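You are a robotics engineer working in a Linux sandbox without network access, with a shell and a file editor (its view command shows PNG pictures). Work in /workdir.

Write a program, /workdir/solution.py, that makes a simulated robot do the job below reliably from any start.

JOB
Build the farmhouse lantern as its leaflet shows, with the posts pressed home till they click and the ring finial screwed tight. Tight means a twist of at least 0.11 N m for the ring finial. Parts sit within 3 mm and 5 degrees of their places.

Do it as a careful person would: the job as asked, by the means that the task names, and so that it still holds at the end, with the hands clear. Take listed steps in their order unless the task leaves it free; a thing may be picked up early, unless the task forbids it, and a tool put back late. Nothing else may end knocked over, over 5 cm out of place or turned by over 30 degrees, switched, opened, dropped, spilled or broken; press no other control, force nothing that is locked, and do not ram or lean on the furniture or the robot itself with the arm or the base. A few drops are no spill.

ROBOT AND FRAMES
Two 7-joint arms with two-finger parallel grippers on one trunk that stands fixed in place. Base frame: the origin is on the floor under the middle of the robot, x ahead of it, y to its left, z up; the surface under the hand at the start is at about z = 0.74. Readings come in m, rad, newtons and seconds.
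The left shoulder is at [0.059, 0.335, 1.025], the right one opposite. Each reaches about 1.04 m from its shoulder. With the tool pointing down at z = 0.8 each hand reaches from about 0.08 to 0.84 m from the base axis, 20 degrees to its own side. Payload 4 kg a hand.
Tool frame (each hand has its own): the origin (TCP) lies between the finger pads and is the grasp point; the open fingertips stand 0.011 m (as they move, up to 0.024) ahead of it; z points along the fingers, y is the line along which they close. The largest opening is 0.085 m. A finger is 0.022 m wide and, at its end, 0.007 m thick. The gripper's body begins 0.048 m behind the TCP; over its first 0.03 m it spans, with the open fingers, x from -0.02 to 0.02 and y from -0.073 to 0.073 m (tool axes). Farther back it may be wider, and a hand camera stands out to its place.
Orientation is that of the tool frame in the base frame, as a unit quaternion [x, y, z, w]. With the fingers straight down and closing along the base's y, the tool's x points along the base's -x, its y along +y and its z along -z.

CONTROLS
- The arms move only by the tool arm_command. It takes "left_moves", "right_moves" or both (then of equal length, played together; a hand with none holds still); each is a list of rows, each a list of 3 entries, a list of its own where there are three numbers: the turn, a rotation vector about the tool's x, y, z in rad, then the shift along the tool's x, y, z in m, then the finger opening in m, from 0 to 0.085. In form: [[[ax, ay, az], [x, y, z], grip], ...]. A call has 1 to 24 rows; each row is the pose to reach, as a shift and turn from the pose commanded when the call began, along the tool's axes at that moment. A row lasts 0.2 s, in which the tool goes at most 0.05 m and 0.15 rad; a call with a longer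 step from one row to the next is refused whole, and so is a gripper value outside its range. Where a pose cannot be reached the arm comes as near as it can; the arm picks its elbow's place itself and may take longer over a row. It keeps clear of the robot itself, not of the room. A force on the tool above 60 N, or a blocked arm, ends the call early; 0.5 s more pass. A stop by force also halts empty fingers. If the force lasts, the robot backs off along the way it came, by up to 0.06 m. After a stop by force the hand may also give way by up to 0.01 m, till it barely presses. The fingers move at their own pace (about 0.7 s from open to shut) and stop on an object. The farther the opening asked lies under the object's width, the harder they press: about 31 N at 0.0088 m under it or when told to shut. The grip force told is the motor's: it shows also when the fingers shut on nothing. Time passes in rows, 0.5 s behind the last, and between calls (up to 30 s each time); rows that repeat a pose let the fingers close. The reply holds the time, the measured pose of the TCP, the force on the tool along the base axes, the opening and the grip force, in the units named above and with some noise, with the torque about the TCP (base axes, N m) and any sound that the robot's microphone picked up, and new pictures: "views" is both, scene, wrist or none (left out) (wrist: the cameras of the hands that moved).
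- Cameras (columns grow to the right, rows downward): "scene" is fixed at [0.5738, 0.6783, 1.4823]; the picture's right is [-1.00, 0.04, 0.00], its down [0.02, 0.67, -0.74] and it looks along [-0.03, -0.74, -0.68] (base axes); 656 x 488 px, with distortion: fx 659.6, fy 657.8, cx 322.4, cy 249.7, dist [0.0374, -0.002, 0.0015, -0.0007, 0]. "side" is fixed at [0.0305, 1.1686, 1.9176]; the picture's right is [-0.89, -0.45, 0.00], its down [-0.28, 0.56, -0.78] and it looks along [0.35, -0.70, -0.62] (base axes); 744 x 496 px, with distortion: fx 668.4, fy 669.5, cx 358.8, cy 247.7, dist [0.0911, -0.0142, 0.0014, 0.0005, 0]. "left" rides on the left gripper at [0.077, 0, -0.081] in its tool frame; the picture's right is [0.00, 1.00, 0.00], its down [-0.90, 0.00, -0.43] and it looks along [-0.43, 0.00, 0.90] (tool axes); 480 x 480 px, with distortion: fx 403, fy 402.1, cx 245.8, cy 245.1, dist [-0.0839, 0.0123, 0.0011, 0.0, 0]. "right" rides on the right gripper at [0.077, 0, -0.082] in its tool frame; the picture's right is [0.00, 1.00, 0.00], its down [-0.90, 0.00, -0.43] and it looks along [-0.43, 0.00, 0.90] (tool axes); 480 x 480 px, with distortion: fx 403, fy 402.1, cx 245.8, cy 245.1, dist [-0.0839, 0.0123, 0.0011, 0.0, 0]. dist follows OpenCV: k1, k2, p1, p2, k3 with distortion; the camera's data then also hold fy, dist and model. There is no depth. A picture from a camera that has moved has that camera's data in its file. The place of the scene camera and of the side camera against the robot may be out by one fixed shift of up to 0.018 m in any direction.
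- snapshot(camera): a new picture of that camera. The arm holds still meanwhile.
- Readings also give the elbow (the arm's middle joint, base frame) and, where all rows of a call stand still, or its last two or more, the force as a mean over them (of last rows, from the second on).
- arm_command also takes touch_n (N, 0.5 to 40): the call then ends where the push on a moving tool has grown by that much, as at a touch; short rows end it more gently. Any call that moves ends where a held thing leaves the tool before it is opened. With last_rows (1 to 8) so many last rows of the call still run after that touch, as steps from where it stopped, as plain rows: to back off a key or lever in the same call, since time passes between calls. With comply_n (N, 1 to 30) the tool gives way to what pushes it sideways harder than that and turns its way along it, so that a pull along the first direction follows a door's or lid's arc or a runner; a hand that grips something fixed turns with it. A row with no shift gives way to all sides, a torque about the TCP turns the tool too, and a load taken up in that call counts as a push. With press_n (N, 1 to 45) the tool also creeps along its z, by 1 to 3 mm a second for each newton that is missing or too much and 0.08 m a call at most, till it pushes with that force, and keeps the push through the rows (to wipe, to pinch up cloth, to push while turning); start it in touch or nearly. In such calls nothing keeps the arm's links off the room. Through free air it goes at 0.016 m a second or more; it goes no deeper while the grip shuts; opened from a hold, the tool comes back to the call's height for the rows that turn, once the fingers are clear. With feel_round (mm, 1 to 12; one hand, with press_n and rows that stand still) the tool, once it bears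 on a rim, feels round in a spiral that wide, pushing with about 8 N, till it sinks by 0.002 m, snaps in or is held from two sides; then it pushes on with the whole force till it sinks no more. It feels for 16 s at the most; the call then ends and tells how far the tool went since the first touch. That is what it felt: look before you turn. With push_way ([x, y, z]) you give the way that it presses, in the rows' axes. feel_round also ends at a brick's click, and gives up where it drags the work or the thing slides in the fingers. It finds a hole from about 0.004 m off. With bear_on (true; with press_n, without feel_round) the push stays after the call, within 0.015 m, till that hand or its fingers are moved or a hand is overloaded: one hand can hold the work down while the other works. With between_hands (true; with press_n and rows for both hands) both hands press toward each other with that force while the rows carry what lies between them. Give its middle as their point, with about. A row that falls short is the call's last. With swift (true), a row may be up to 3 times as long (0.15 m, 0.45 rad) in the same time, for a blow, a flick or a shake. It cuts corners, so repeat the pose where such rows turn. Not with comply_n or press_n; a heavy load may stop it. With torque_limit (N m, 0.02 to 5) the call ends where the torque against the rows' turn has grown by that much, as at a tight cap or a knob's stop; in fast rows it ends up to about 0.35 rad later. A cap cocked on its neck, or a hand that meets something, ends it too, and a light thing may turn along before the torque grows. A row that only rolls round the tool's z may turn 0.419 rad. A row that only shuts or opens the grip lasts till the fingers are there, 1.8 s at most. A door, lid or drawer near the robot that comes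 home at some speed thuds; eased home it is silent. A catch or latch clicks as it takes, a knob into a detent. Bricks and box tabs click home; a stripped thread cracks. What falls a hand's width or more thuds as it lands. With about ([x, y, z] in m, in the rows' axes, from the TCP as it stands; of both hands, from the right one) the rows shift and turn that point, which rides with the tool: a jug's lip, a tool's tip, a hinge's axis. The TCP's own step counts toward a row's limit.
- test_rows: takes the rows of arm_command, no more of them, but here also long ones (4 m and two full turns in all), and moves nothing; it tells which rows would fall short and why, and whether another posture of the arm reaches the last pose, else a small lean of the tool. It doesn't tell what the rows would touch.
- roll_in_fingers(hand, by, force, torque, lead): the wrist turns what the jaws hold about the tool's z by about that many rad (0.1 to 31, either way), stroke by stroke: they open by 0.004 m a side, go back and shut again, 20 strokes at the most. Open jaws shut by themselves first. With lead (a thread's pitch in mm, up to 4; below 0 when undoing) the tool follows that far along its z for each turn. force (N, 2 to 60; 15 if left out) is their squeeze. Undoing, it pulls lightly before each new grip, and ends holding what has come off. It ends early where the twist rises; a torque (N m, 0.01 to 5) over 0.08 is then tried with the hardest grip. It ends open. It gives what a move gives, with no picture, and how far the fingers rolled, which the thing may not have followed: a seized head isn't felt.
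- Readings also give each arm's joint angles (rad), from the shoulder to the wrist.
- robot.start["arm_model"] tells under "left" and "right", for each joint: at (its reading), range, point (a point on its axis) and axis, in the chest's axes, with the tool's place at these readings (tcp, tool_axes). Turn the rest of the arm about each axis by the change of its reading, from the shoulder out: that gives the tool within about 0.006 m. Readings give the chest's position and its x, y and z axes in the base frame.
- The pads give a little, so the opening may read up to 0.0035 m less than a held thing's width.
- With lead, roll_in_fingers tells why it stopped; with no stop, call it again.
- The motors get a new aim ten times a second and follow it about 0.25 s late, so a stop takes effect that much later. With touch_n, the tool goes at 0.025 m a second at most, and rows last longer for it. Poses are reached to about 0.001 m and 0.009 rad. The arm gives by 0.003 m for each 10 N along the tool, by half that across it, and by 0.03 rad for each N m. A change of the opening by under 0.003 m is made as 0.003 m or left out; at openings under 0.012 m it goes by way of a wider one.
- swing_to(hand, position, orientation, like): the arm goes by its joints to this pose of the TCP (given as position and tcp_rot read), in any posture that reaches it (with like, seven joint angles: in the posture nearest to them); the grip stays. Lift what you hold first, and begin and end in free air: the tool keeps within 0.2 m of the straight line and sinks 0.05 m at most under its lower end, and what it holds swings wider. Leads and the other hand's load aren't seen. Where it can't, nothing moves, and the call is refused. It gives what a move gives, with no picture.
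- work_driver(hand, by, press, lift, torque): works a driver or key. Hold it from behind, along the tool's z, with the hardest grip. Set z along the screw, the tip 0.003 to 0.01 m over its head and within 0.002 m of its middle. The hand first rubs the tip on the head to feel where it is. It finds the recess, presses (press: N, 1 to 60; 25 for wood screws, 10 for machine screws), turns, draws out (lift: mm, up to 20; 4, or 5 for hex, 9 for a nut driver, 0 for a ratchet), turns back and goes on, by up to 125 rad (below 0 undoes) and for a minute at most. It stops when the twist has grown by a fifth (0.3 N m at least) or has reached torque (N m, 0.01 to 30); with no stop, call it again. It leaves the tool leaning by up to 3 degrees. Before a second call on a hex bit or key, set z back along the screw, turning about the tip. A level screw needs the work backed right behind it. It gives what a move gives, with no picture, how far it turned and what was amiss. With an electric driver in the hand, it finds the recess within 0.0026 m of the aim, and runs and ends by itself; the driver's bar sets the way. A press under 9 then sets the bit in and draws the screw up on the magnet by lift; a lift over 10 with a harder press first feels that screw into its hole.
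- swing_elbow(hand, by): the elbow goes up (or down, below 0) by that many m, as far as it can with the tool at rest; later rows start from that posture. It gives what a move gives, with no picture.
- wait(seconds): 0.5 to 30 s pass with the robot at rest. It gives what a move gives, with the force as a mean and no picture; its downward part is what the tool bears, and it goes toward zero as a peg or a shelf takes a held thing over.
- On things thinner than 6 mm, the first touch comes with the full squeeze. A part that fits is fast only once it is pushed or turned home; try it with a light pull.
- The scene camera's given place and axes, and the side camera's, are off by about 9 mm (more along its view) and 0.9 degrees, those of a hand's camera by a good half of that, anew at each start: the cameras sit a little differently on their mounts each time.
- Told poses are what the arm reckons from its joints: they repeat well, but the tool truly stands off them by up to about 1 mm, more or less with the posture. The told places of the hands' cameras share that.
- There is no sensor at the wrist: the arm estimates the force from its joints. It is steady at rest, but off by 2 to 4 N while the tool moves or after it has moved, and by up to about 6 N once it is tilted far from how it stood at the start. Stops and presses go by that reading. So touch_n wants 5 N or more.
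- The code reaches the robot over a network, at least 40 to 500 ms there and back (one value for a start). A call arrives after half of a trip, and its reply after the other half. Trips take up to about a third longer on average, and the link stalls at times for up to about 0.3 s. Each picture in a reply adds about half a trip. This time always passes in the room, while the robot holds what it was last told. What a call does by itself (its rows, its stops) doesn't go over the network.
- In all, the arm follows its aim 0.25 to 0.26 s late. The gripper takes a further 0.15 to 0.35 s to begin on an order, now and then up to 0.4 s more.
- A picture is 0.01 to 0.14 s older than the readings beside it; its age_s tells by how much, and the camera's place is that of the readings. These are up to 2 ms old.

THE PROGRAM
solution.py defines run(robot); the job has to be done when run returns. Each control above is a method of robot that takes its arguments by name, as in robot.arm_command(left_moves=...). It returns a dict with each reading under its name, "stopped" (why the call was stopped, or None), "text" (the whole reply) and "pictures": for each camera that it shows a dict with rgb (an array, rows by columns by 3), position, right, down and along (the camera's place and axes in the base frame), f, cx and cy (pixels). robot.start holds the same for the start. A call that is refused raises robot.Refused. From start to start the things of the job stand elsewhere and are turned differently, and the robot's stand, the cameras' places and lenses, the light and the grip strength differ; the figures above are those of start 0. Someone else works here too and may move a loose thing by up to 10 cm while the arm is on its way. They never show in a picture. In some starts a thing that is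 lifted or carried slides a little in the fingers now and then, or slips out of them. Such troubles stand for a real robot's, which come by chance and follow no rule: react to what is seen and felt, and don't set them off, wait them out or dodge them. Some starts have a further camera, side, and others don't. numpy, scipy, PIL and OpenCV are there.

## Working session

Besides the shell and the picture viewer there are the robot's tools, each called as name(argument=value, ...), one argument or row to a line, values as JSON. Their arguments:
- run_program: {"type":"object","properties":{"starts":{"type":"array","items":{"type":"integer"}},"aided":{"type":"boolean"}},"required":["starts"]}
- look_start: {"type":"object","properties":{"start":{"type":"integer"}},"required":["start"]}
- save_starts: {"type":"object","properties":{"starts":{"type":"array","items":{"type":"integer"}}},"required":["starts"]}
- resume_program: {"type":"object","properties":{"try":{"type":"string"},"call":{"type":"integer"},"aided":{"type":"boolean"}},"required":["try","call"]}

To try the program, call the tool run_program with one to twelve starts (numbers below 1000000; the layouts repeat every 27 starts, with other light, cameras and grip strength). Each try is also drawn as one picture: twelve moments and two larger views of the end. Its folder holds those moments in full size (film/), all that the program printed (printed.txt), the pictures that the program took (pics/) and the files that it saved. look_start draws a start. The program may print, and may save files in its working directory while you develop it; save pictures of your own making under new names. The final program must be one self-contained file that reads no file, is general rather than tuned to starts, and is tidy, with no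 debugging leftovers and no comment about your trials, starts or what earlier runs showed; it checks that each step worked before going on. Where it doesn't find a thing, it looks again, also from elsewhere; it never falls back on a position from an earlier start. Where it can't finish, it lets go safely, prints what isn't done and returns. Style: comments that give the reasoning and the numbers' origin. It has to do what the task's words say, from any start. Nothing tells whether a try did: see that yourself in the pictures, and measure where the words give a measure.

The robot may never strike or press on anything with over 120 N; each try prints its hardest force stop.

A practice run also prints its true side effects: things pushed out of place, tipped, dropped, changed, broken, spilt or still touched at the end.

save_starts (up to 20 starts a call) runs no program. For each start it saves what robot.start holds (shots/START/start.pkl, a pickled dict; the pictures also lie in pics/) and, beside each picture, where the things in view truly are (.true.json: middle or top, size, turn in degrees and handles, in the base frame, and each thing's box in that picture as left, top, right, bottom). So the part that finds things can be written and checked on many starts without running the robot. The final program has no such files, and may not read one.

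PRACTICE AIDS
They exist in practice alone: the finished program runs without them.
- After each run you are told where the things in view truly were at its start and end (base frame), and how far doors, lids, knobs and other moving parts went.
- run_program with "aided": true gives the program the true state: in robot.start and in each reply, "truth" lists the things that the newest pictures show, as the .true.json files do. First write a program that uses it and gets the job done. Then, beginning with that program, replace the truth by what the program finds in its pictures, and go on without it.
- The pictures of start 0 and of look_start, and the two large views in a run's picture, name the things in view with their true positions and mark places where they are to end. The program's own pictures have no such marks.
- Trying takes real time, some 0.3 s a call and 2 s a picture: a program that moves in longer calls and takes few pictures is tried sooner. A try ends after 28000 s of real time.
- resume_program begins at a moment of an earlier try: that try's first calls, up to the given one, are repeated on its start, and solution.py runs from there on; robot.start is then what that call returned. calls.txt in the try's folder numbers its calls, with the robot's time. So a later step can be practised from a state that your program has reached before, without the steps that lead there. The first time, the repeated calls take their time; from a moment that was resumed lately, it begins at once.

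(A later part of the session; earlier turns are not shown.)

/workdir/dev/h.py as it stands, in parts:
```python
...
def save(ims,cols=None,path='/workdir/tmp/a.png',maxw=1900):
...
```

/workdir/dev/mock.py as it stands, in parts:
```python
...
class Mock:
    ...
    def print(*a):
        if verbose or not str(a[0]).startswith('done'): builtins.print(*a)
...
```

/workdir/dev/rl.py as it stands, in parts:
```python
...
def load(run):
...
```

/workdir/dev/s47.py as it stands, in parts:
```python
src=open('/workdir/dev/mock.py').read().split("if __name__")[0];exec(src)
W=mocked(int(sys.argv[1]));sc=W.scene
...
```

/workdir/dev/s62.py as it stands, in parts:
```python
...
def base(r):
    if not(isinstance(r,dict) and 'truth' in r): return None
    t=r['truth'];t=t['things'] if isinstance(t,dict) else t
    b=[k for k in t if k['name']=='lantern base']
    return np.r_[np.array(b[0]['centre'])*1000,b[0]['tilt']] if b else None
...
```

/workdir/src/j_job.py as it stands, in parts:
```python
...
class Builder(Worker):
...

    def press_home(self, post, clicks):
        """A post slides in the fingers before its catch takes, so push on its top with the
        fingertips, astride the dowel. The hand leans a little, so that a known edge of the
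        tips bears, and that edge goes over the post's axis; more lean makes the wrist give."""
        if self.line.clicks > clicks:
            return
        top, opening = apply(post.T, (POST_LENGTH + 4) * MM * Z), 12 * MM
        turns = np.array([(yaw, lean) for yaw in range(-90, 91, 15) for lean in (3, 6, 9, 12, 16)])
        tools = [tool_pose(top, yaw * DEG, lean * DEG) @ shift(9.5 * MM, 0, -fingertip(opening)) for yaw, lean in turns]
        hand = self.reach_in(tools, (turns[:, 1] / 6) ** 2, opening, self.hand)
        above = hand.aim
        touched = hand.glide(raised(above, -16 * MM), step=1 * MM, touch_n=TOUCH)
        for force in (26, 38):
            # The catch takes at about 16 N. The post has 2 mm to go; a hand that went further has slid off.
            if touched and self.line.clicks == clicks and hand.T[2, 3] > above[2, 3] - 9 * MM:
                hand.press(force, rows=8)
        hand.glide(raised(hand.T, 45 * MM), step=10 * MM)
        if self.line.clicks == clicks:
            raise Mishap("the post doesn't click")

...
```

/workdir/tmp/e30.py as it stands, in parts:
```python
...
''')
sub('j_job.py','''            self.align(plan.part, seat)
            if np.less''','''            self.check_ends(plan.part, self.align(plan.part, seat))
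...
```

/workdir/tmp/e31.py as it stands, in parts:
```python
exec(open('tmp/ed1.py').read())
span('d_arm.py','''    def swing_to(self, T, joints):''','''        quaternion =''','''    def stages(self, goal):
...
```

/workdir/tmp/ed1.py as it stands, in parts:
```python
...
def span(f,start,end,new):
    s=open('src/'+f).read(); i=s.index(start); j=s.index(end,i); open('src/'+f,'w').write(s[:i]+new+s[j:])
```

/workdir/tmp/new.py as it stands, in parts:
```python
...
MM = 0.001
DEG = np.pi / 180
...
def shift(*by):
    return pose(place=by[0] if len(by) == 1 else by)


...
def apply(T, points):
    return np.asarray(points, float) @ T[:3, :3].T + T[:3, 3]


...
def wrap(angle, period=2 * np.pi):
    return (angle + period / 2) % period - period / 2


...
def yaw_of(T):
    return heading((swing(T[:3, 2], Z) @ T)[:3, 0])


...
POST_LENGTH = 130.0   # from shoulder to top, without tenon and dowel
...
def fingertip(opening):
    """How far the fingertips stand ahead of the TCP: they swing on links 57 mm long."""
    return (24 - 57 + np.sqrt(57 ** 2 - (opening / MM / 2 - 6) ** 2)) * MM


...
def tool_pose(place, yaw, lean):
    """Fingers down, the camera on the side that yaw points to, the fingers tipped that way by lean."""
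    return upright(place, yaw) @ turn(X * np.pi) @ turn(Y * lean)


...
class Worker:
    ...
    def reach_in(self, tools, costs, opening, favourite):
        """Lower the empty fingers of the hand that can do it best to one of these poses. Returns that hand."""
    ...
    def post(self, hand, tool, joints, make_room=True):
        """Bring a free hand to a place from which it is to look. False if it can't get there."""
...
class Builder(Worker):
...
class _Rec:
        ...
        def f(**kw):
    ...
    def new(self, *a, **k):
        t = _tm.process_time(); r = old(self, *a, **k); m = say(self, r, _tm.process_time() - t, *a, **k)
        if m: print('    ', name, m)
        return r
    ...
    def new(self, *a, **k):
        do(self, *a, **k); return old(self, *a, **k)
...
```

```bash
cd /workdir && python3 - <<'E'
exec(open('tmp/ed1.py').read())
span('j_job.py','    def press_home(self, post, clicks):','        above = hand.aim\n','''    def press_home(self, post, clicks):
        """A post slides in the fingers before its catch takes, so push on its top with the
        fingertips, astride the dowel. The hand leans a little, so that a known edge of the
        tips bears, and that edge goes over the post's axis; more lean makes the wrist give.
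        Square to the post, the tips would sink into its grooves, nip its core and drag the
        lantern along as they rise; so the hand is turned toward the diagonal."""
        if self.line.clicks > clicks:
            return
        top, opening = apply(post.T, (POST_LENGTH + 4) * MM * Z), 12 * MM
        square, edge = wrap(yaw_of(post.T), np.pi / 2), shift(9.5 * MM, 0, -fingertip(opening))
        yaws, leans = np.array([(yaw, lean) for yaw in range(-90, 91, 15) for lean in (3, 6, 9, 12, 16)]).T
        tools = [tool_pose(top, square + yaw * DEG, lean * DEG) @ edge for yaw, lean in zip(yaws, leans)]
        off_diagonal = np.abs(yaws % 90 - 45)
        hand = self.reach_in(tools, (leans / 6) ** 2 + (off_diagonal / 19) ** 4, opening, self.hand)
''')
E
sed -n '/def press_home/,/doesn.t click/p' src/j_job.py; cat tmp/ed1.py; grep -n "^\[3[3-9][0-9] \|^\[4[0-6][0-9] " runs/034_start315/log.txt | grep -v "arm_command\|viewpoint" | cut -c1-200 | sed -n 1,60p
```

```text
    def press_home(self, post, clicks):
        """A post slides in the fingers before its catch takes, so push on its top with the
        fingertips, astride the dowel. The hand leans a little, so that a known edge of the
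        tips bears, and that edge goes over the post's axis; more lean makes the wrist give.
        Square to the post, the tips would sink into its grooves, nip its core and drag the
        lantern along as they rise; so the hand is turned toward the diagonal."""
        if self.line.clicks > clicks:
            return
        top, opening = apply(post.T, (POST_LENGTH + 4) * MM * Z), 12 * MM
        square, edge = wrap(yaw_of(post.T), np.pi / 2), shift(9.5 * MM, 0, -fingertip(opening))
        yaws, leans = np.array([(yaw, lean) for yaw in range(-90, 91, 15) for lean in (3, 6, 9, 12, 16)]).T
        tools = [tool_pose(top, square + yaw * DEG, lean * DEG) @ edge for yaw, lean in zip(yaws, leans)]
        off_diagonal = np.abs(yaws % 90 - 45)
        hand = self.reach_in(tools, (leans / 6) ** 2 + (off_diagonal / 19) ** 4, opening, self.hand)
        above = hand.aim
        touched = hand.glide(raised(above, -16 * MM), step=1 * MM, touch_n=TOUCH)
        for force in (26, 38):
            # The catch takes at about 16 N. The post has 2 mm to go; a hand that went further has slid off.
            if touched and self.line.clicks == clicks and hand.T[2, 3] > above[2, 3] - 9 * MM:
                hand.press(force, rows=8)
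        hand.glide(raised(hand.T, 45 * MM), step=10 * MM)
        if self.line.clicks == clicks:
            raise Mishap("the post doesn't click")
import re
def sub(f,a,b,n=1):
    s=open('src/'+f).read(); assert s.count(a)>=1,(f,a); assert n==0 or s.count(a)==n,(f,a,s.count(a)); open('src/'+f,'w').write(s.replace(a,b))
def span(f,start,end,new):
    s=open('src/'+f).read(); i=s.index(start); j=s.index(end,i); open('src/'+f,'w').write(s[:i]+new+s[j:])
144:[332 636s]      approach left take lean 7 cam 0 at [0.65 0.13 0.88] | leave lean 7 cam 0 at [ 0.56 -0.12  0.89]
146:[334 638s]      refine_askew post edges 0.90 colour [0.69 1.  ] moved [-0.05 -0.07 -0.43 -0.43 -0.8  -0.42] vs truth [-1.2  0.1 -1. ] tilt 0.1/0
147:[336 641s]      refine_askew post edges 0.90 colour [0.63 1.  ] moved [ 0.07  0.12 -0.31 -0.4   0.21 -0.02] vs truth [-1.5  0.3 -1. ] tilt 0.1/0
148:[338 644s]      refine_askew post edges 0.84 colour [0.52 0.98] moved [-0.03 -0.13  0.41  0.12 -0.17  0.29] vs truth [-1.5  0.1 -0.7] tilt 0.1/0
149:[341 648s]      take width 20.1 in hand [ 0.    0.23  0.   -0.04  0.    0.11]
150:[345 652s]      gauge_held post agree 0.93 lantern 0.88 slid [ 0.03 -0.17  0.23  0.6  -0.23 -0.56] base [ 0.09 -0.11 -0.09  0.29] 0.7s
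151:[345 652s]      align feet [ 0.37  0.22 64.41] turn [ 0.11  0.09 -0.26] vs truth [-1.4 -0.1  0.3] tilt 0.2/0
152:[349 656s]      gauge_held post agree 0.92 lantern 0.87 slid [-0.01 -0.03  0.04  0.11  0.01 -0.04] base [-0.08 -0.   -0.29 -0.15] 0.6s
153:[349 656s]      align feet [ 0.44 -0.39 14.98] turn [ 0.12 -0.03 -0.22] vs truth [-1.3  0.1 -0.2] tilt 0.1/0
155:[351 660s]      sink feet [-0.46  0.61  8.58] turn [ 0.03 -0.03  0.25]
156:[353 660s]      gauge_held post agree 0.93 lantern 0.87 slid [ 0.01 -0.03 -0.05 -0.04  0.    0.05] base [-0.02 -0.13  0.1   0.19] 0.6s
157:[353 660s]      align feet [-0.43  0.5   8.34] turn [ 0.02 -0.07  0.32] vs truth [-1.2 -0.1  0.3] tilt 0.0/0
159:[356 665s]      sink feet [-0.08 -0.    8.04] turn [ 0.11 -0.19 -0.14]
160:[358 665s]      gauge_held post agree 0.92 lantern 0.87 slid [ 0.01 -0.05 -0.09  0.01  0.01  0.05] base [-0.02  0.18 -0.07 -0.31] 0.6s
161:[358 665s]      align feet [-0.33  0.04  8.29] turn [ 0.11 -0.22 -0.04] vs truth [-0.7  0.5 -0.1] tilt 0.2/0
163:[361 670s]      sink feet [ 0.33 -0.24  8.8 ] turn [-0.36  0.12 -0.12]
164:[363 670s]      gauge_held post agree 0.92 lantern 0.87 slid [ 0.02 -0.08  0.04 -0.03  0.    0.07] base [ 0.04  0.15  0.15 -0.04] 0.6s
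165:[363 670s]      align feet [-0.04 -0.29  8.75] turn [-0.4   0.04 -0.21] vs truth [-0.6  0.7 -0.6] tilt 0.4/0
167:[366 675s]      sink feet [0.31 0.42 8.14] turn [ 0.18 -0.07 -0.01]
168:[368 675s]      gauge_held post agree 0.92 lantern 0.87 slid [ 0.06 -0.37  0.08  0.13  0.02  0.01] base [-0.07 -0.31 -0.03  0.21] 0.6s
169:[368 675s]      align feet [-0.01  0.51  7.96] turn [ 0.14 -0.44 -0.02] vs truth [-1.3  0.2 -0.2] tilt 0.4/0
171:[371 680s]      sink feet [-0.6  -0.35  8.08] turn [0.03 0.24 0.1 ]
172:[373 680s]      gauge_held post agree 0.92 lantern 0.86 slid [ 0.02  0.02 -0.09  0.02  0.01 -0.04] base [ 0.04  0.05 -0.07 -0.14] 0.6s
173:[373 680s]      align feet [-0.63 -0.22  8.25] turn [0.01 0.26 0.15] vs truth [-0.8  0.2 -0.1] tilt 0.3/0
175:[376 684s]      sink feet [ 1.87 -0.1  10.85] turn [-0.    0.26  0.04]
176:[378 684s]      gauge_held post agree 0.93 lantern 0.87 slid [-0.01 -0.   -0.07  0.02  0.01 -0.01] base [-0.03 -0.11  0.22 -0.15] 0.6s
177:[378 684s]      align feet [ 2.02 -0.39 11.02] turn [0.03 0.27 0.13] vs truth [-1.3  0.3 -0.5] tilt 0.3/0
179:[381 689s]      sink feet [1.43 0.22 8.13] turn [-0.12  0.5  -0.43]
180:[383 689s]      gauge_held post agree 0.92 lantern 0.87 slid [ 0.   -1.08  0.06  0.35 -0.01 -0.04] base [ 0.03  0.13 -0.25  0.21] 0.6s
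181:[383 689s]      align feet [-0.77  0.54  7.98] turn [-0.14 -0.6  -0.52] vs truth [-0.8 -0.3 -0.3] tilt 0.6/0
183:[386 694s]      sink feet [-0.85 -0.04  8.3 ] turn [-0.33  0.1   0.07]
184:[388 694s]      gauge_held post agree 0.93 lantern 0.87 slid [ 0.06  0.13  0.12 -0.04  0.03 -0.  ] base [-0.02 -0.02  0.22 -0.01] 0.6s
185:[388 694s]      align feet [-0.55 -0.12  8.31] turn [-0.42  0.22 -0.02] vs truth [-1.7  0.9  0. ] tilt 0.5/0
187:[391 699s]      sink feet [ 1.64  0.55 10.69] turn [ 0.05 -0.23  0.06]
188:[393 699s]      gauge_held post agree 0.94 lantern 0.87 slid [-0.01  0.    0.02  0.04 -0.01  0.02] base [ 0.02  0.11 -0.3  -0.17] 0.6s
189:[393 699s]      align feet [ 1.56  0.85 10.85] turn [ 0.09 -0.21  0.02] vs truth [-0.8  0.2 -0.6] tilt 0.2/0
191:[396 703s]      sink feet [-0.68  1.07  8.07] turn [-0.38  0.13 -0.06]
192:[396 703s] post 4: the post doesn't go in
193:[413 739s]      follow_lantern True vs truth [ 0.3  0.4 -0.2] tilt 0.0/0 0.2s
195:[424 763s]      gauge_held post agree 0.94 lantern 0.90 slid [-0.03 -0.11 -0.24  0.14 -0.   -0.25] base [ 0.06 -0.9   0.41 -0.4 ] 0.4s
196:[424 763s]      align feet [ 0.45 -0.34 64.81] turn [ 0.16 -0.24  0.22] vs truth [-0.8  0.6  0.1] tilt 0.2/0
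197:[428 767s]      gauge_held post agree 0.93 lantern 0.88 slid [ 0.01  0.03  0.06 -0.08 -0.02  0.1 ] base [-0.01 -0.11 -0.24  0.22] 0.4s
198:[428 767s]      align feet [ 0.52  1.   14.39] turn [-0.18  0.15  0.2 ] vs truth [-1.4  0.2 -0.1] tilt 0.3/0
200:[430 771s]      sink feet [-0.02 -0.44  8.38] turn [ 0.24 -0.19 -0.41]
201:[432 771s]      gauge_held post agree 0.95 lantern 0.89 slid [ 0.01  0.01  0.05 -0.04 -0.    0.04] base [-0.02  0.15 -0.14 -0.02] 0.4s
202:[432 771s]      align feet [-0.16 -0.27  8.35] turn [ 0.22 -0.19 -0.44] vs truth [-0.5  0.4 -0.2] tilt 0.2/0
204:[435 775s]      sink feet [0.09 0.77 7.67] turn [-0.21  0.15  0.05]
205:[437 775s]      gauge_held post agree 0.92 lantern 0.89 slid [-0.03 -0.1  -0.03 -0.01 -0.    0.05] base [ 0.01 -0.34  0.11  0.13] 0.4s
206:[437 775s]      align feet [0.2  0.6  7.47] turn [-0.19  0.04  0.08] vs truth [-0.8  0.8  0.1] tilt 0.3/0
208:[440 780s]      sink feet [ 0.3  -0.25  7.67] turn [-0.08  0.04  0.07]
209:[442 780s]      gauge_held post agree 0.94 lantern 0.89 slid [ 0.07 -0.18  0.04  0.04  0.01  0.08] base [ 0.    0.05 -0.01  0.07] 0.4s
210:[442 780s]      align feet [-0.1  -0.09  7.52] turn [-0.15 -0.13  0.03] vs truth [-0.8  0.2 -0.8] tilt 0.2/0
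212:[445 785s]      sink feet [0.81 0.81 7.03] turn [0.08 0.1  0.01]
213:[447 785s]      gauge_held post agree 0.96 lantern 0.88 slid [-0.03 -0.29  0.03  0.13 -0.02 -0.06] base [-0.01 -0.01 -0.07 -0.08] 0.4s
214:[447 785s]      align feet [0.3  0.84 7.19] turn [ 0.1 -0.2 -0. ] vs truth [-1.3  0.4 -0.2] tilt 0.1/0
216:[450 790s]      sink feet [-0.15 -0.56  7.49] turn [ 0.1  -0.08 -0.  ]
217:[452 790s]      gauge_held post agree 0.96 lantern 0.89 slid [ 0.07 -0.04 -0.09  0.04  0.07 -0.04] base [ 0.01  0.52 -0.08 -0.13] 0.4s
218:[452 790s]      align feet [-0.73 -0.43  7.69] turn [ 0.06 -0.14  0.09] vs truth [-0.9 -0.1  0.1] tilt 0.0/0
220:[455 794s]      sink feet [ 1.13 -0.23 11.3 ] turn [-0.08  0.2  -0.24]
221:[457 794s]      gauge_held post agree 0.96 lantern 0.90 slid [ 0.02  0.03  0.06  0.04 -0.01 -0.07] base [ 0.03 -0.6   0.21  0.12] 0.4s
```

```bash
cd /workdir && cat > dev/pic.py <<'E'
import pickle,glob,sys
from PIL import Image,ImageDraw
run=sys.argv[1];ids=[int(a) for a in sys.argv[2:]]
L=pickle.load(open(f'runs/{run}/log.pkl','rb'))
fs=[f for f in sorted(glob.glob(f'runs/{run}/pics/*.png'),key=lambda f:int(f.split('/')[-1].split('_')[0])) if not f.split('/')[-1].startswith('000')]
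snaps=[i for i,(n,kw,r) in enumerate(L) if n=='snapshot']
m=dict(zip(snaps,fs))
W=Image.new('RGB',(480*min(3,len(ids)),480*((len(ids)+2)//3)))
for k,i in enumerate(ids):
    i=min(snaps,key=lambda s:abs(s-i))
    im=Image.open(m[i]).convert('RGB');ImageDraw.Draw(im).text((5,5),f'{i}',fill='red');W.paste(im,(480*(k%3),480*(k//3)))
W.save('tmp/v.png')
E
python3 dev/pic.py 034_start315 357 358 468; grep -n "^\[4[6-7][0-9] " runs/034_start315/log.txt | cut -c1-180; grep -n "^\[8[4-9][0-9] \|^\[9[0-6][0-9] " runs/034_start315/log.txt | grep -v "arm_command\|viewpoint" | cut -c1-180 | head -30
```

```text
223:[460 800s]      arm_command left stopped in row 13 (left hand): the force on the to  F [2.4, -1.2, -0.6]
224:[460 800s]      sink feet [ 0.5  -0.29  1.54] turn [-0.07  0.26  0.13]
225:[462 800s]      gauge_held post agree 0.92 lantern 0.89 slid [-0.09 -0.22 -0.04 -0.02  0.    0.1 ] base [-0.01 -0.   -0.27 -0.02] 0.4s
226:[462 800s]      align feet [ 0.02 -0.23  1.44] turn [0.01 0.03 0.16] vs truth [-1. -0.  0.] tilt 0.1/0
227:[466 804s]      gauge_free post True agree 0.52 lantern 0.88 base [0.06 0.4  0.34 0.03] error [-0.13  0.11  0.35 -0.28 -0.01  1.38] vs truth [-0.4  0.5 -0. ] tilt 0.3/0
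228:[466 804s] done: post 4
229:[469 810s]      reach_in left lean 3 cam -15 at [ 0.57 -0.12  0.93]
230:[470 812s]      arm_command left stopped in row 8 (left hand): the force on the too  F [-0.4, 1.0, 1.8]
231:[471 815s]      arm_command left  ['heard: snap'] F [-3.7, 4.6, 26.6]
232:[471 815s]      press 26 at [ 566.8 -119.1  927.4] F [-3.7  4.6 26.6] M [0.46 0.18 0.05]
233:[472 816s] done: pressing post 4 home
234:[476 824s]      approach left take lean 30 cam -90 at [0.52 0.25 0.88] | leave lean 30 cam 90 at [ 0.66 -0.06  0.9 ]
235:[476 824s]      viewpoint right lean 55 cam 40 at [ 0.58 -0.14  1.03] 1.3s
236:[479 831s]      refine_askew panel edges 0.90 colour [0.53 1.  ] moved [ 0.02  0.19 -0.23 -0.04 -0.23 -0.06] vs truth [-0.5  0.4  0.4] tilt 0.2/0
385:[846 1561s]      gauge_held disc agree 0.75 lantern 0.92 slid [-0.66  1.12  0.14 -1.1  -0.41 -0.21] base [-0.29 -0.36 -1.3  -0.46] 4.2s
386:[846 1561s]      align feet [ 0.91  1.42 39.92] turn [0.44 0.83 0.  ] vs truth [ 0.4 -0.4  0.2] tilt 0.9/0
387:[850 1568s]      gauge_held disc agree 0.68 lantern 0.91 slid [-0.21  0.37  0.05  0.07 -0.08 -0.27] base [ 0.08 -0.31  0.08  0.37] 4.2s
388:[850 1568s]      align feet [-0.02 -0.1  20.95] turn [ 0.31  0.32 -0.  ] vs truth [0.4 0.3 0.6] tilt 0.4/1
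390:[852 1576s]      sink feet [-0.45  0.47 -0.13] turn [-0.07  0.02 -0.  ]
391:[854 1576s]      gauge_held disc agree 0.72 lantern 0.91 slid [ 0.15  0.3  -0.02 -0.11  0.01 -0.03] base [-0.    0.03  0.23 -0.26] 4.4s
392:[854 1576s]      align feet [-0.11  0.07  0.16] turn [-0.22  0.31 -0.  ] vs truth [-0.1 -0.1  0.5] tilt 0.4/1
393:[858 1583s]      gauge_free disc True agree 0.79 lantern 0.92 base [ 0.02  0.07 -0.25  0.25] error [ 0.29  0.99 -0.   -0.27  0.32 -0.1 ] vs truth [-0.1 -0.3  0.5] tilt 1.0/0
394:[858 1583s] done: disc
395:[858 1583s] ring finial: no hand gets at the ring finial
396:[874 1624s]      follow_lantern True vs truth [0.3 0.8 0.1] tilt 0.0/0 18.7s
397:[874 1624s] ring finial: no hand gets at the ring finial
398:[886 1672s]      follow_lantern True vs truth [ 0.6  0.7 -0. ] tilt 0.0/0 19.7s
399:[886 1672s]      gauge_free ring finial False agree 0.12 lantern 0.83 base [-0.08 -0.42  0.07 -0.29] error [-0. -0.  0.  0.  0.  0.] to go 5.90 yaw -180 vs truth [ 68.6  80.4 2
400:[890 1711s]      strays ring finial 3 views 14s colour 0.73 edges 0.85 at [ 0.54 -0.15  0.76] tilt 81 vs truth [ 0.4 -0.2 -1.2] tilt 81.0/81
401:[890 1711s]      seek ring finial 1 17.9s [ 0.54 -0.15  0.76] tilt 81 vs truth [ 0.4 -0.2 -1.2] tilt 81.0/81
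402:[897 1741s]      refine_askew ring finial edges 0.96 colour [0.82 0.88] moved [ 0.66  0.61  0.57 -0.64  0.6  -0.2 ] vs truth [ 0.5 -0.3 -1.7] tilt 80.1/81
403:[906 1765s]      approach right take lean 32 cam 83 at [ 0.54 -0.15  0.79] | leave lean 38 cam -63 at [ 0.5  -0.32  0.78]
404:[907 1765s]      refine_askew ring finial edges 0.94 colour [0.8  0.85] moved [-0.08 -0.23  0.23  0.43 -0.28 -1.81] vs truth [ 1.5 -1.8 -1.6] tilt 80.3/81
405:[909 1770s]      refine_askew ring finial edges 0.92 colour [0.77 0.86] moved [-0.52 -0.31  0.15  0.24 -0.76  0.14] vs truth [ 1.3 -1.9 -1.2] tilt 80.9/81
406:[911 1772s]      refine_askew ring finial edges 0.69 colour [0.65 0.67] moved [-0.2   0.27 -0.3  -0.19 -0.13 -0.42] vs truth [ 1.4 -2.3 -1.3] tilt 80.9/81
407:[914 1781s]      take width 7.2 in hand [ 0.   -0.01 -0.   -0.68  0.    0.29]
409:[919 1793s] ring finial: the ring finial has slipped out
410:[933 1822s]      follow_lantern True vs truth [0.7 0.4 0.3] tilt 0.1/0 21.9s
411:[933 1822s]      gauge_free ring finial False agree 0.14 lantern 0.83 base [-0.01 -0.38  0.44 -0.17] error [ 0. -0.  0.  0.  0.  0.] to go 5.90 yaw 180 vs truth [ 97.7 240.8 26
412:[937 1860s]      seek ring finial 1 3.2s [ 0.51 -0.31  0.76] tilt 99 vs truth [-0.2  0.3 -0.2] tilt 98.8/99
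413:[945 1876s]      refine_askew ring finial edges 0.96 colour [0.79 1.  ] moved [-0.04  0.06  0.01 -0.    0.67 -0.  ] vs truth [-0.3  0.3 -0.9] tilt 98.9/99
414:[952 1892s]      approach right take lean 0 cam -30 at [ 0.52 -0.31  0.77] | leave lean 99 cam -120 at [ 0.6  -0.08  1.02]
416:[958 1909s]      refine_askew ring finial edges 0.93 colour [0.84 1.  ] moved [ 0.07  0.13  0.02 -0.24 -0.27 -1.13] vs truth [-1.1  1.  -0.4] tilt 98.8/99
417:[960 1911s]      refine_askew ring finial edges 0.90 colour [0.84 1.  ] moved [-0.   -0.07 -0.02  0.02  0.    0.2 ] vs truth [-1.   0.9 -0.5] tilt 98.8/99
```

View /workdir/tmp/v.png

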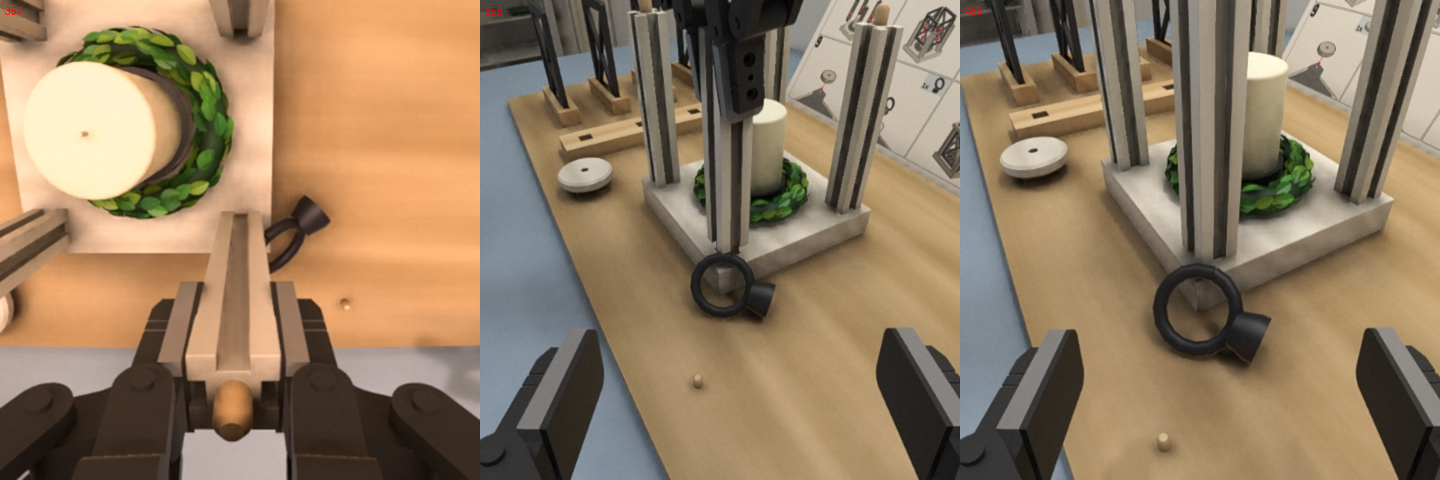

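```bash
cd /workdir && ls && wc -l src/*.py && cat build.sh && grep -n "def press_home" -A70 src/j_job.py
```

```text
build.sh
dev
old
pics
runs
shots
solution.py
src
start0
tmp
   305 src/a_geom.py
   243 src/b_view.py
   277 src/c_parts.py
   353 src/d_arm.py
   178 src/e_find.py
   356 src/f_scene.py
   262 src/g_plan.py
   156 src/h_align.py
   457 src/i_work.py
   351 src/j_job.py
  2938 total
#!/bin/bash
# build.sh [dev [extra files]]: joins the modules into solution.py
cd /workdir
cat src/[a-z]_*.py > tmp/new.py
if [ "$1" = dev ]; then shift; cat dev/wrap.py "$@" >> tmp/new.py; fi
python3 -m py_compile tmp/new.py && cp tmp/new.py solution.py && wc -l solution.py
188:    def press_home(self, post, clicks):
189-        """A post slides in the fingers before its catch takes, so push on its top with the
190-        fingertips, astride the dowel. The hand leans a little, so that a known edge of the
191-        tips bears, and that edge goes over the post's axis; more lean makes the wrist give.
192-        Square to the post, the tips would sink into its grooves, nip its core and drag the
193-        lantern along as they rise; so the hand is turned toward the diagonal."""
194-        if self.line.clicks > clicks:
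195-            return
196-        top, opening = apply(post.T, (POST_LENGTH + 4) * MM * Z), 12 * MM
197-        square, edge = wrap(yaw_of(post.T), np.pi / 2), shift(9.5 * MM, 0, -fingertip(opening))
198-        yaws, leans = np.array([(yaw, lean) for yaw in range(-90, 91, 15) for lean in (3, 6, 9, 12, 16)]).T
199-        tools = [tool_pose(top, square + yaw * DEG, lean * DEG) @ edge for yaw, lean in zip(yaws, leans)]
200-        off_diagonal = np.abs(yaws % 90 - 45)
201-        hand = self.reach_in(tools, (leans / 6) ** 2 + (off_diagonal / 19) ** 4, opening, self.hand)
202-        above = hand.aim
203-        touched = hand.glide(raised(above, -16 * MM), step=1 * MM, touch_n=TOUCH)
204-        for force in (26, 38):
205-            # The catch takes at about 16 N. The post has 2 mm to go; a hand that went further has slid off.
206-            if touched and self.line.clicks == clicks and hand.T[2, 3] > above[2, 3] - 9 * MM:
207-                hand.press(force, rows=8)
208-        hand.glide(raised(hand.T, 45 * MM), step=10 * MM)
209-        if self.line.clicks == clicks:
210-            raise Mishap("the post doesn't click")
211-
212-    # -- the finial --
213-
214-    ROUND_RING = 60 * MM     # an opening that clears the ring, which is 43 mm across
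215-    STROKE_END = 100 * DEG   # of the wrist's roll, whose ends are at 175 degrees either way
216-    # The twist reads -0.1 to 0.25 N m while the finial runs free, so 0.42 is at least 0.17 N m: well
217-    # over the 0.11 asked for, and well under the 0.8 that the thread bears. The loose lantern would
218-    # turn along at 0.2 N m; pressed onto the board with 25 N it holds about 0.7.
219-    TIGHT, HOLD_DOWN = 0.42, 25
220-
221-    def clear_round_base(self):
222-        """Move what lies so near the base that no hand could get at it once the lantern is up. The finial
223-        is too small to tell from afar how it lies."""
224-        scene = self.scene
225-        for finial in scene.loose(FINIAL):
226-            self.examine(finial)
227-        lantern = Body([Solid(box(68, 68, -24, POST_LENGTH + 20), box(25, 25, 200, 220))], scene.base.T)
228-        bodies = scene.obstacles(*scene.parts) + [lantern]
229-        for part in [p for p in scene.parts if p.kind in (ROOF, DISC, FINIAL)]:
230-            sites = (Site(hand, part.kind, part.kind.grasps, part.T, 20 * MM, bodies) for hand in self.hands)
231-            if part.host or not any(stance.cost < 6 for site in sites for _, _, stance in site.workable(12)):
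232-                self.move_aside(part)
233-
234-    def straddle(self, finial, seat):
235-        """Lower open fingers over the ring, with the other hand looking on from the side. Returns the first."""
236-        sites = [Site(hand, FINIAL, ASTRIDE, finial.T, 0.0, self.scene.obstacles(finial), cant=2) for hand in self.hands]
237-        plans = [Plan(site.hand, finial, grasp, stance, stance) for site in sites for _, grasp, stance in site.workable(2)]
238-        plan = min(plans, key=lambda plan: plan.take.cost, default=None)
239-        if plan is None:
240-            raise Mishap("no hand reaches the ring from above")
241-        self.approach(plan)
242-        self.watch(plan, seat, [plan.take.back])
243-        if plan.hand.glide(plan.take.back.tools[0], step=5 * MM, touch_n=TOUCH + 2):
244-            raise Mishap("the fingers met something on the way to the ring")
245-        return plan.hand
246-
247-    def look_at_ring(self, hand, finial, seat):
248-        """Open, roll the wrist back by half a turn, and see how the ring stands."""
249-        hand.grip(self.ROUND_RING)
250-        hand.note_aim(None)
251-        if hand.rolled > 25 * DEG:
252-            hand.roll(-np.pi, 20 * DEG)
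253-        caught = seat.to_go(finial.T) < seat.CAUGHT
254-        if not (self.gauge_free(finial, seat, [hand.look(), hand.other.look()]) and seat.holds(finial.T)):
255-            if caught:
256-                raise Mishap("the finial can't be made out")
257-            self.lose(finial, "the finial doesn't stand on the stud")
258-
```

```bash
cd /workdir && diff -r old/src_033 src | head -80; cat dev/mock.py | head -120
```

```text
diff -r old/src_033/j_job.py src/j_job.py
191c191,193
<         tips bears, and that edge goes over the post's axis; more lean makes the wrist give."""
---
>         tips bears, and that edge goes over the post's axis; more lean makes the wrist give.
>         Square to the post, the tips would sink into its grooves, nip its core and drag the
>         lantern along as they rise; so the hand is turned toward the diagonal."""
195,197c197,201
<         turns = np.array([(yaw, lean) for yaw in range(-90, 91, 15) for lean in (3, 6, 9, 12, 16)])
<         tools = [tool_pose(top, yaw * DEG, lean * DEG) @ shift(9.5 * MM, 0, -fingertip(opening)) for yaw, lean in turns]
<         hand = self.reach_in(tools, (turns[:, 1] / 6) ** 2, opening, self.hand)
---
>         square, edge = wrap(yaw_of(post.T), np.pi / 2), shift(9.5 * MM, 0, -fingertip(opening))
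>         yaws, leans = np.array([(yaw, lean) for yaw in range(-90, 91, 15) for lean in (3, 6, 9, 12, 16)]).T
>         tools = [tool_pose(top, square + yaw * DEG, lean * DEG) @ edge for yaw, lean in zip(yaws, leans)]
>         off_diagonal = np.abs(yaws % 90 - 45)
>         hand = self.reach_in(tools, (leans / 6) ** 2 + (off_diagonal / 19) ** 4, opening, self.hand)
exec(open('/workdir/dev/lay.py').read())
import copy,traceback
class Mock:
    """Kinematics only."""
    class Refused(Exception): pass
    def __init__(s):
        s.start=START;s.state={k:v for k,v in START.items() if k!='pictures'};s.t=0;s.swings=0;s.width={}
    def bind(s,W): s.W=W;s.H={h.name:h for h in W.hands};s.cmd={n:h.T for n,h in s.H.items()}
    def put(s,n,T,q):
        s.cmd[n]=T;s.state=dict(s.state);s.state.update({n+'_position':T[:3,3].copy(),n+'_tcp_rot':Rotation.from_matrix(T[:3,:3]).as_quat(),n+'_joint angles':q,'text':'','stopped':None})
    def swing_to(s,hand,position,orientation,like):
        s.t+=2+2*np.abs(np.array(like)-s.H[hand].joints).max();s.swings+=1
        s.put(hand,pose(Rotation.from_quat(orientation).as_matrix(),position),np.array(like));return s.state
    def arm_command(s,**kw):
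        n='left' if 'left_moves' in kw else 'right';rows=kw[n+'_moves'];h=s.H[n];q=h.joints;T0=T=s.cmd[n];s.t+=0.6+0.2*len(rows)
        if 'touch_n' in kw and any(f.name=='press_home' for f in traceback.extract_stack()[-5:-4]): rows=rows[:4]
        if traceback.extract_stack()[-4].name=='wring': rows=[]
        g=h.order
        for r,p,g in rows:
            N=T0@from_six(np.r_[r,p]);d,a=apart(T,N);T=N
            if d>0.05 or a>(0.419 if norm(np.array(r)[:2])<1e-3 else 0.15): print('   ROW TOO LONG',d,a,[f.name for f in traceback.extract_stack()[-5:-1]])
            f=h.following(T,q)
            if f is None: s.short=getattr(s,'short',0)+1;s.where=[f.name for f in traceback.extract_stack()[-5:-1]]
            else: q=f
        s.put(n,T,q);s.state[n+'_opening']=max(g,s.width.get(n,0),0.0066*bool(s.W.scene.fitted(FINIAL)))
        if 'press_n' in kw: s.state['text']='heard: snap'
        if 'touch_n' in kw and any(f.name=='press_home' for f in traceback.extract_stack()[-5:-4]): s.state['stopped']='asked'
        if 'torque_limit' in kw and s.W.seat:
            s.strokes=getattr(s,'strokes',0)+1
            if s.W.seat.to_go(s.W.scene.fitted(FINIAL)[0].T)<0.2*MM: s.state['stopped']='asked';s.state[n+'_moment']=[0,0,0.5]
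        return s.state
def mocked(k):
    M=Mock();W=Builder(M);M.bind(W);W.scene=world(k);W.survey=lambda:None;W.M=M
    W.check_on=lambda part,*views:None
    old_close=W.close_on
    def close_on(plan,look):
        M.width[plan.hand.name]=plan.grasp.width;old_close(plan,lambda:None)
    W.close_on=close_on
    W.align=lambda *a,**k:None
    for h in W.hands:
        h.look=lambda:None
        h.swing_to(h.forward(h.parked)[1][0],h.parked)
    def sink(part,seat,aside):
        W.lower(part,seat,part.kind.early)
    old_let=W.let_go
    def let_go(hand,o): M.width.pop(hand.name,0);old_let(hand,o)
    def gauge_free(part,seat,views,bar=0):
        T=seat.home(raised(part.T,-0.5*MM*(part.kind is FINIAL and bool(part.host) and seat.to_go(part.T)>5*MM)));part.local=inv(part.host.T)@T if part.host else T;return True
    def bare(view,count=3):
        class V:
            image=np.ones((480,480,3),np.float32)
            project=staticmethod(lambda p:np.full(p.shape[:-1]+(2,),100.)+500*(p[...,1:2]>W.scene.board[1,3]+0.03))
            inside=staticmethod(lambda p:(p<480).all(-1))
        return Scene.bare_spots(W.scene,V)
    W.scene.bare_spots=bare
    W.sink=sink;W.gauge_free=gauge_free;W.let_go=let_go;W.search=lambda *a:None
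    W.persist=lambda what,step,*a,tries=1:Builder.persist(W,what,step,*a,tries=1)
    return W
if __name__=='__main__':
    import builtins
    verbose=len(sys.argv)>2
    def print(*a):
        if verbose or not str(a[0]).startswith('done'): builtins.print(*a)
    D=[];_d=Gauge.doubt
    def dd(s,v): D.append(_d(s,v));return D[-1]
    Gauge.doubt=dd
    for k in eval(sys.argv[1]):
        W=mocked(k);t=time.time();old=W.viewpoint
        def vp(plan,seat,ways):
            t=time.time();r=old(plan,seat,ways)
            if verbose or r is None and len(ways)<4: print('   view',seat.kind.name,plan.hand.name,desc(plan.leave.back.tools[0]),'|',r and desc(r[0]),r and np.round(apply(r[0]@plan.hand.other.mount,[0,0,0])-seat.T[:3,3],2),round(time.time()-t,1),'doubts',np.round(np.percentile(D or [0],[0,50,100])*1000,2),len(D));D.clear()
            return r
        W.viewpoint=vp
        try: W.build()
        except Unfinished as e: print('UNFINISHED',e)
        print('layout',k,'t',round(W.M.t),'swings',W.M.swings,'short rows',getattr(W.M,'short',0),getattr(W.M,'where',''),'cpu',round(time.time()-t))
```

```bash
cd /workdir && ./build.sh && head -20 dev/lay.py && grep -n "def reach_in" -A32 src/i_work.py src/j_job.py | head -60
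```

```text
2938 solution.py
exec(open('/workdir/dev/h.py').read())
LAY=pickle.load(open('/workdir/dev/layouts.pkl','rb'))
KINDS={k.name:k for k in (BASE,HOLDER,WREATH,CANDLE,POST,PANEL,FRAME,ROOF,DISC,FINIAL)}
def world(k):
    """A scene from the true places (tilts other than the finial's are left out)."""
    L=LAY[k];sc=Scene(0.74);sc.wary=False
    B=np.array(L['roof disc'][0]['centre'])+[0.105,-0.118,0];sc.board=shift(B[0]+0.02,B[1],0.749)
    sc.base=Part(BASE,shift(B[0],B[1],0.773));sc.parts.append(sc.base)
    for kind,n in KIT:
        for i in range(n):
            t=L[TRUE[kind.name]][min(i,len(L[TRUE[kind.name]])-1)]
            if kind is POST: T=shift(B[0]-0.085+0.065*i,B[1]+0.19,0.765)
            elif kind is PANEL: T=shift(B[0]-0.085+0.065*i,B[1]+0.32,0.749)
            else:
                rest=kind.rests[1] if t['tilt']>60 else np.eye(4)
                T=upright(t['centre'],t['yaw']*DEG)@rest@shift(-kind.shape.middle)
                if t['tilt']>60 or t['tilt']<1: T=sc.resting(kind,T)
            sc.parts.append(Part(kind,T))
    return sc
def desc(T):
src/i_work.py:62:    def reach_in(self, tools, costs, opening, favourite):
src/i_work.py-63-        """Lower the empty fingers of the hand that can do it best to one of these poses. Returns that hand."""
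src/i_work.py-64-        choices = [(cost + (hand is not favourite), tool, joints, hand) for hand in self.hands
src/i_work.py-65-                   for cost, tool, joints in self.reachable(hand, tools, costs)]
src/i_work.py-66-        for _, tool, joints, hand in sorted(choices, key=lambda choice: choice[0]):
src/i_work.py-67-            way = self.space(hand, [], opening).way_out(tool, joints, Z, worst=0.5 * MM)
src/i_work.py-68-            if way:
src/i_work.py-69-                self.get_clear(hand)
src/i_work.py-70-                hand.grip(opening)
src/i_work.py-71-                if self.space(hand, opening=opening).way_out(tool, joints, Z, worst=way.gap - 0.1 * MM) is None:
src/i_work.py-72-                    self.park(hand.other)
src/i_work.py-73-                self.travel(hand, way.tools[-1], way.joints)
src/i_work.py-74-                if hand.glide(tool, step=4 * MM, touch_n=TOUCH):
src/i_work.py-75-                    raise Mishap("the fingers met something on their way down")
src/i_work.py-76-                return hand
src/i_work.py-77-        raise Mishap("no hand reaches there")
src/i_work.py-78-
src/i_work.py-79-    @staticmethod
src/i_work.py-80-    def reachable(hand, tools, costs):
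src/i_work.py-81-        """Those of the poses that a hand reaches, with their joint angles and whole cost, cheapest first."""
src/i_work.py-82-        joints, strains = hand.postures(np.array(tools)[:, None])
src/i_work.py-83-        costs = strains + costs + 0.15 * np.abs(joints[:, 0] - hand.joints).max(1)
src/i_work.py-84-        return [(costs[k], tools[k], joints[k, 0]) for k in np.argsort(costs) if np.isfinite(costs[k])]
src/i_work.py-85-
src/i_work.py-86-    # -- looking round --
src/i_work.py-87-
src/i_work.py-88-    def see(self, target, distance=0.45, yaw=0, lean=25, hand=None):
src/i_work.py-89-        """A view of a point from about this side, by default with the free hand on its side; [] if there is none."""
src/i_work.py-90-        hand = hand or (self.left if target[1] > self.scene.board[1, 3] + 0.05 else self.right)
src/i_work.py-91-        hand = hand.other if hand.load else hand
src/i_work.py-92-        changes = np.array([(d, y, n) for d in (0, 1, 2) for y in (-2, -1, 0, 1, 2) for n in (-1, 0, 1, 2)])
src/i_work.py-93-        tools = [hand.aimed(target, distance + 0.05 * d, (yaw + 20 * y) * DEG, (lean + 10 * n) * DEG) for d, y, n in changes]
src/i_work.py-94-        space = self.space(hand, others=[], opening=WIDE_OPEN)
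```

```bash
cd /workdir && cat > tmp/mock_press.py <<'E'
import sys
src=open('/workdir/dev/mock.py').read()
src=src.replace("if __name__=='__main__':","""_ri=Builder.reach_in
def ri(s,tools,costs,opening,fav):
    h=_ri(s,tools,costs,opening,fav)
    if traceback.extract_stack()[-2].name=='press_home':
        T=h.aim; y=T[:3,1]; yaw=np.degrees(np.arctan2(y[1],y[0])-yaw_of(s.scene.base.T))%90
        print('  press',h.name,'off-square %.0f'%min(yaw,90-yaw),'lean %.0f'%np.degrees(np.arccos(-T[2,2])))
    return h
Builder.reach_in=ri
if __name__=='__main__':""")
exec(src)
E
(OMP_NUM_THREADS=1 python3 tmp/mock_press.py "[0,1,5,12,16]" > tmp/mp1.txt 2>&1 &) ; OMP_NUM_THREADS=1 python3 tmp/mock_press.py "[7,19,3,21,25]" > tmp/mp2.txt 2>&1; sleep 15; cat tmp/mp1.txt tmp/mp2.txt
```

```text
  press left off-square 45 lean 9
  press right off-square 45 lean 3
  press left off-square 45 lean 3
  press right off-square 45 lean 3
layout 0 t 998 swings 162 short rows 6 ['approach', 'grip', 'play', 'call'] cpu 52
  press left off-square 45 lean 6
  press right off-square 45 lean 6
  press left off-square 45 lean 3
  press left off-square 45 lean 3
layout 1 t 926 swings 140 short rows 4 ['approach', 'grip', 'play', 'call'] cpu 44
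  press left off-square 45 lean 6
  press right off-square 45 lean 6
  press left off-square 45 lean 3
  press left off-square 45 lean 3
layout 5 t 929 swings 142 short rows 4 ['approach', 'grip', 'play', 'call'] cpu 49
  press left off-square 45 lean 6
  press right off-square 45 lean 6
  press left off-square 45 lean 3
  press left off-square 45 lean 3
layout 12 t 957 swings 145 short rows 21 ['approach', 'grip', 'play', 'call'] cpu 64
  press left off-square 45 lean 6
  press right off-square 45 lean 9
  press left off-square 45 lean 3
  press left off-square 45 lean 3
layout 16 t 885 swings 133 short rows 2 ['post', 'grip', 'play', 'call'] cpu 47
  press right off-square 45 lean 3
  press right off-square 45 lean 3
  press left off-square 45 lean 3
  press right off-square 45 lean 3
layout 7 t 994 swings 170 short rows 0  cpu 48
  press left off-square 45 lean 3
  press left off-square 45 lean 6
  press left off-square 45 lean 3
  press left off-square 45 lean 3
layout 19 t 947 swings 149 short rows 0  cpu 52
  press left off-square 45 lean 3
  press right off-square 45 lean 3
  press left off-square 45 lean 3
  press left off-square 45 lean 3
layout 3 t 925 swings 147 short rows 0  cpu 49
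  press left off-square 45 lean 3
  press right off-square 45 lean 3
  press left off-square 45 lean 3
  press left off-square 45 lean 3
layout 21 t 894 swings 134 short rows 0  cpu 49
  press right off-square 45 lean 3
  press right off-square 45 lean 3
  press left off-square 45 lean 3
  press right off-square 45 lean 3
layout 25 t 977 swings 159 short rows 0  cpu 45
```

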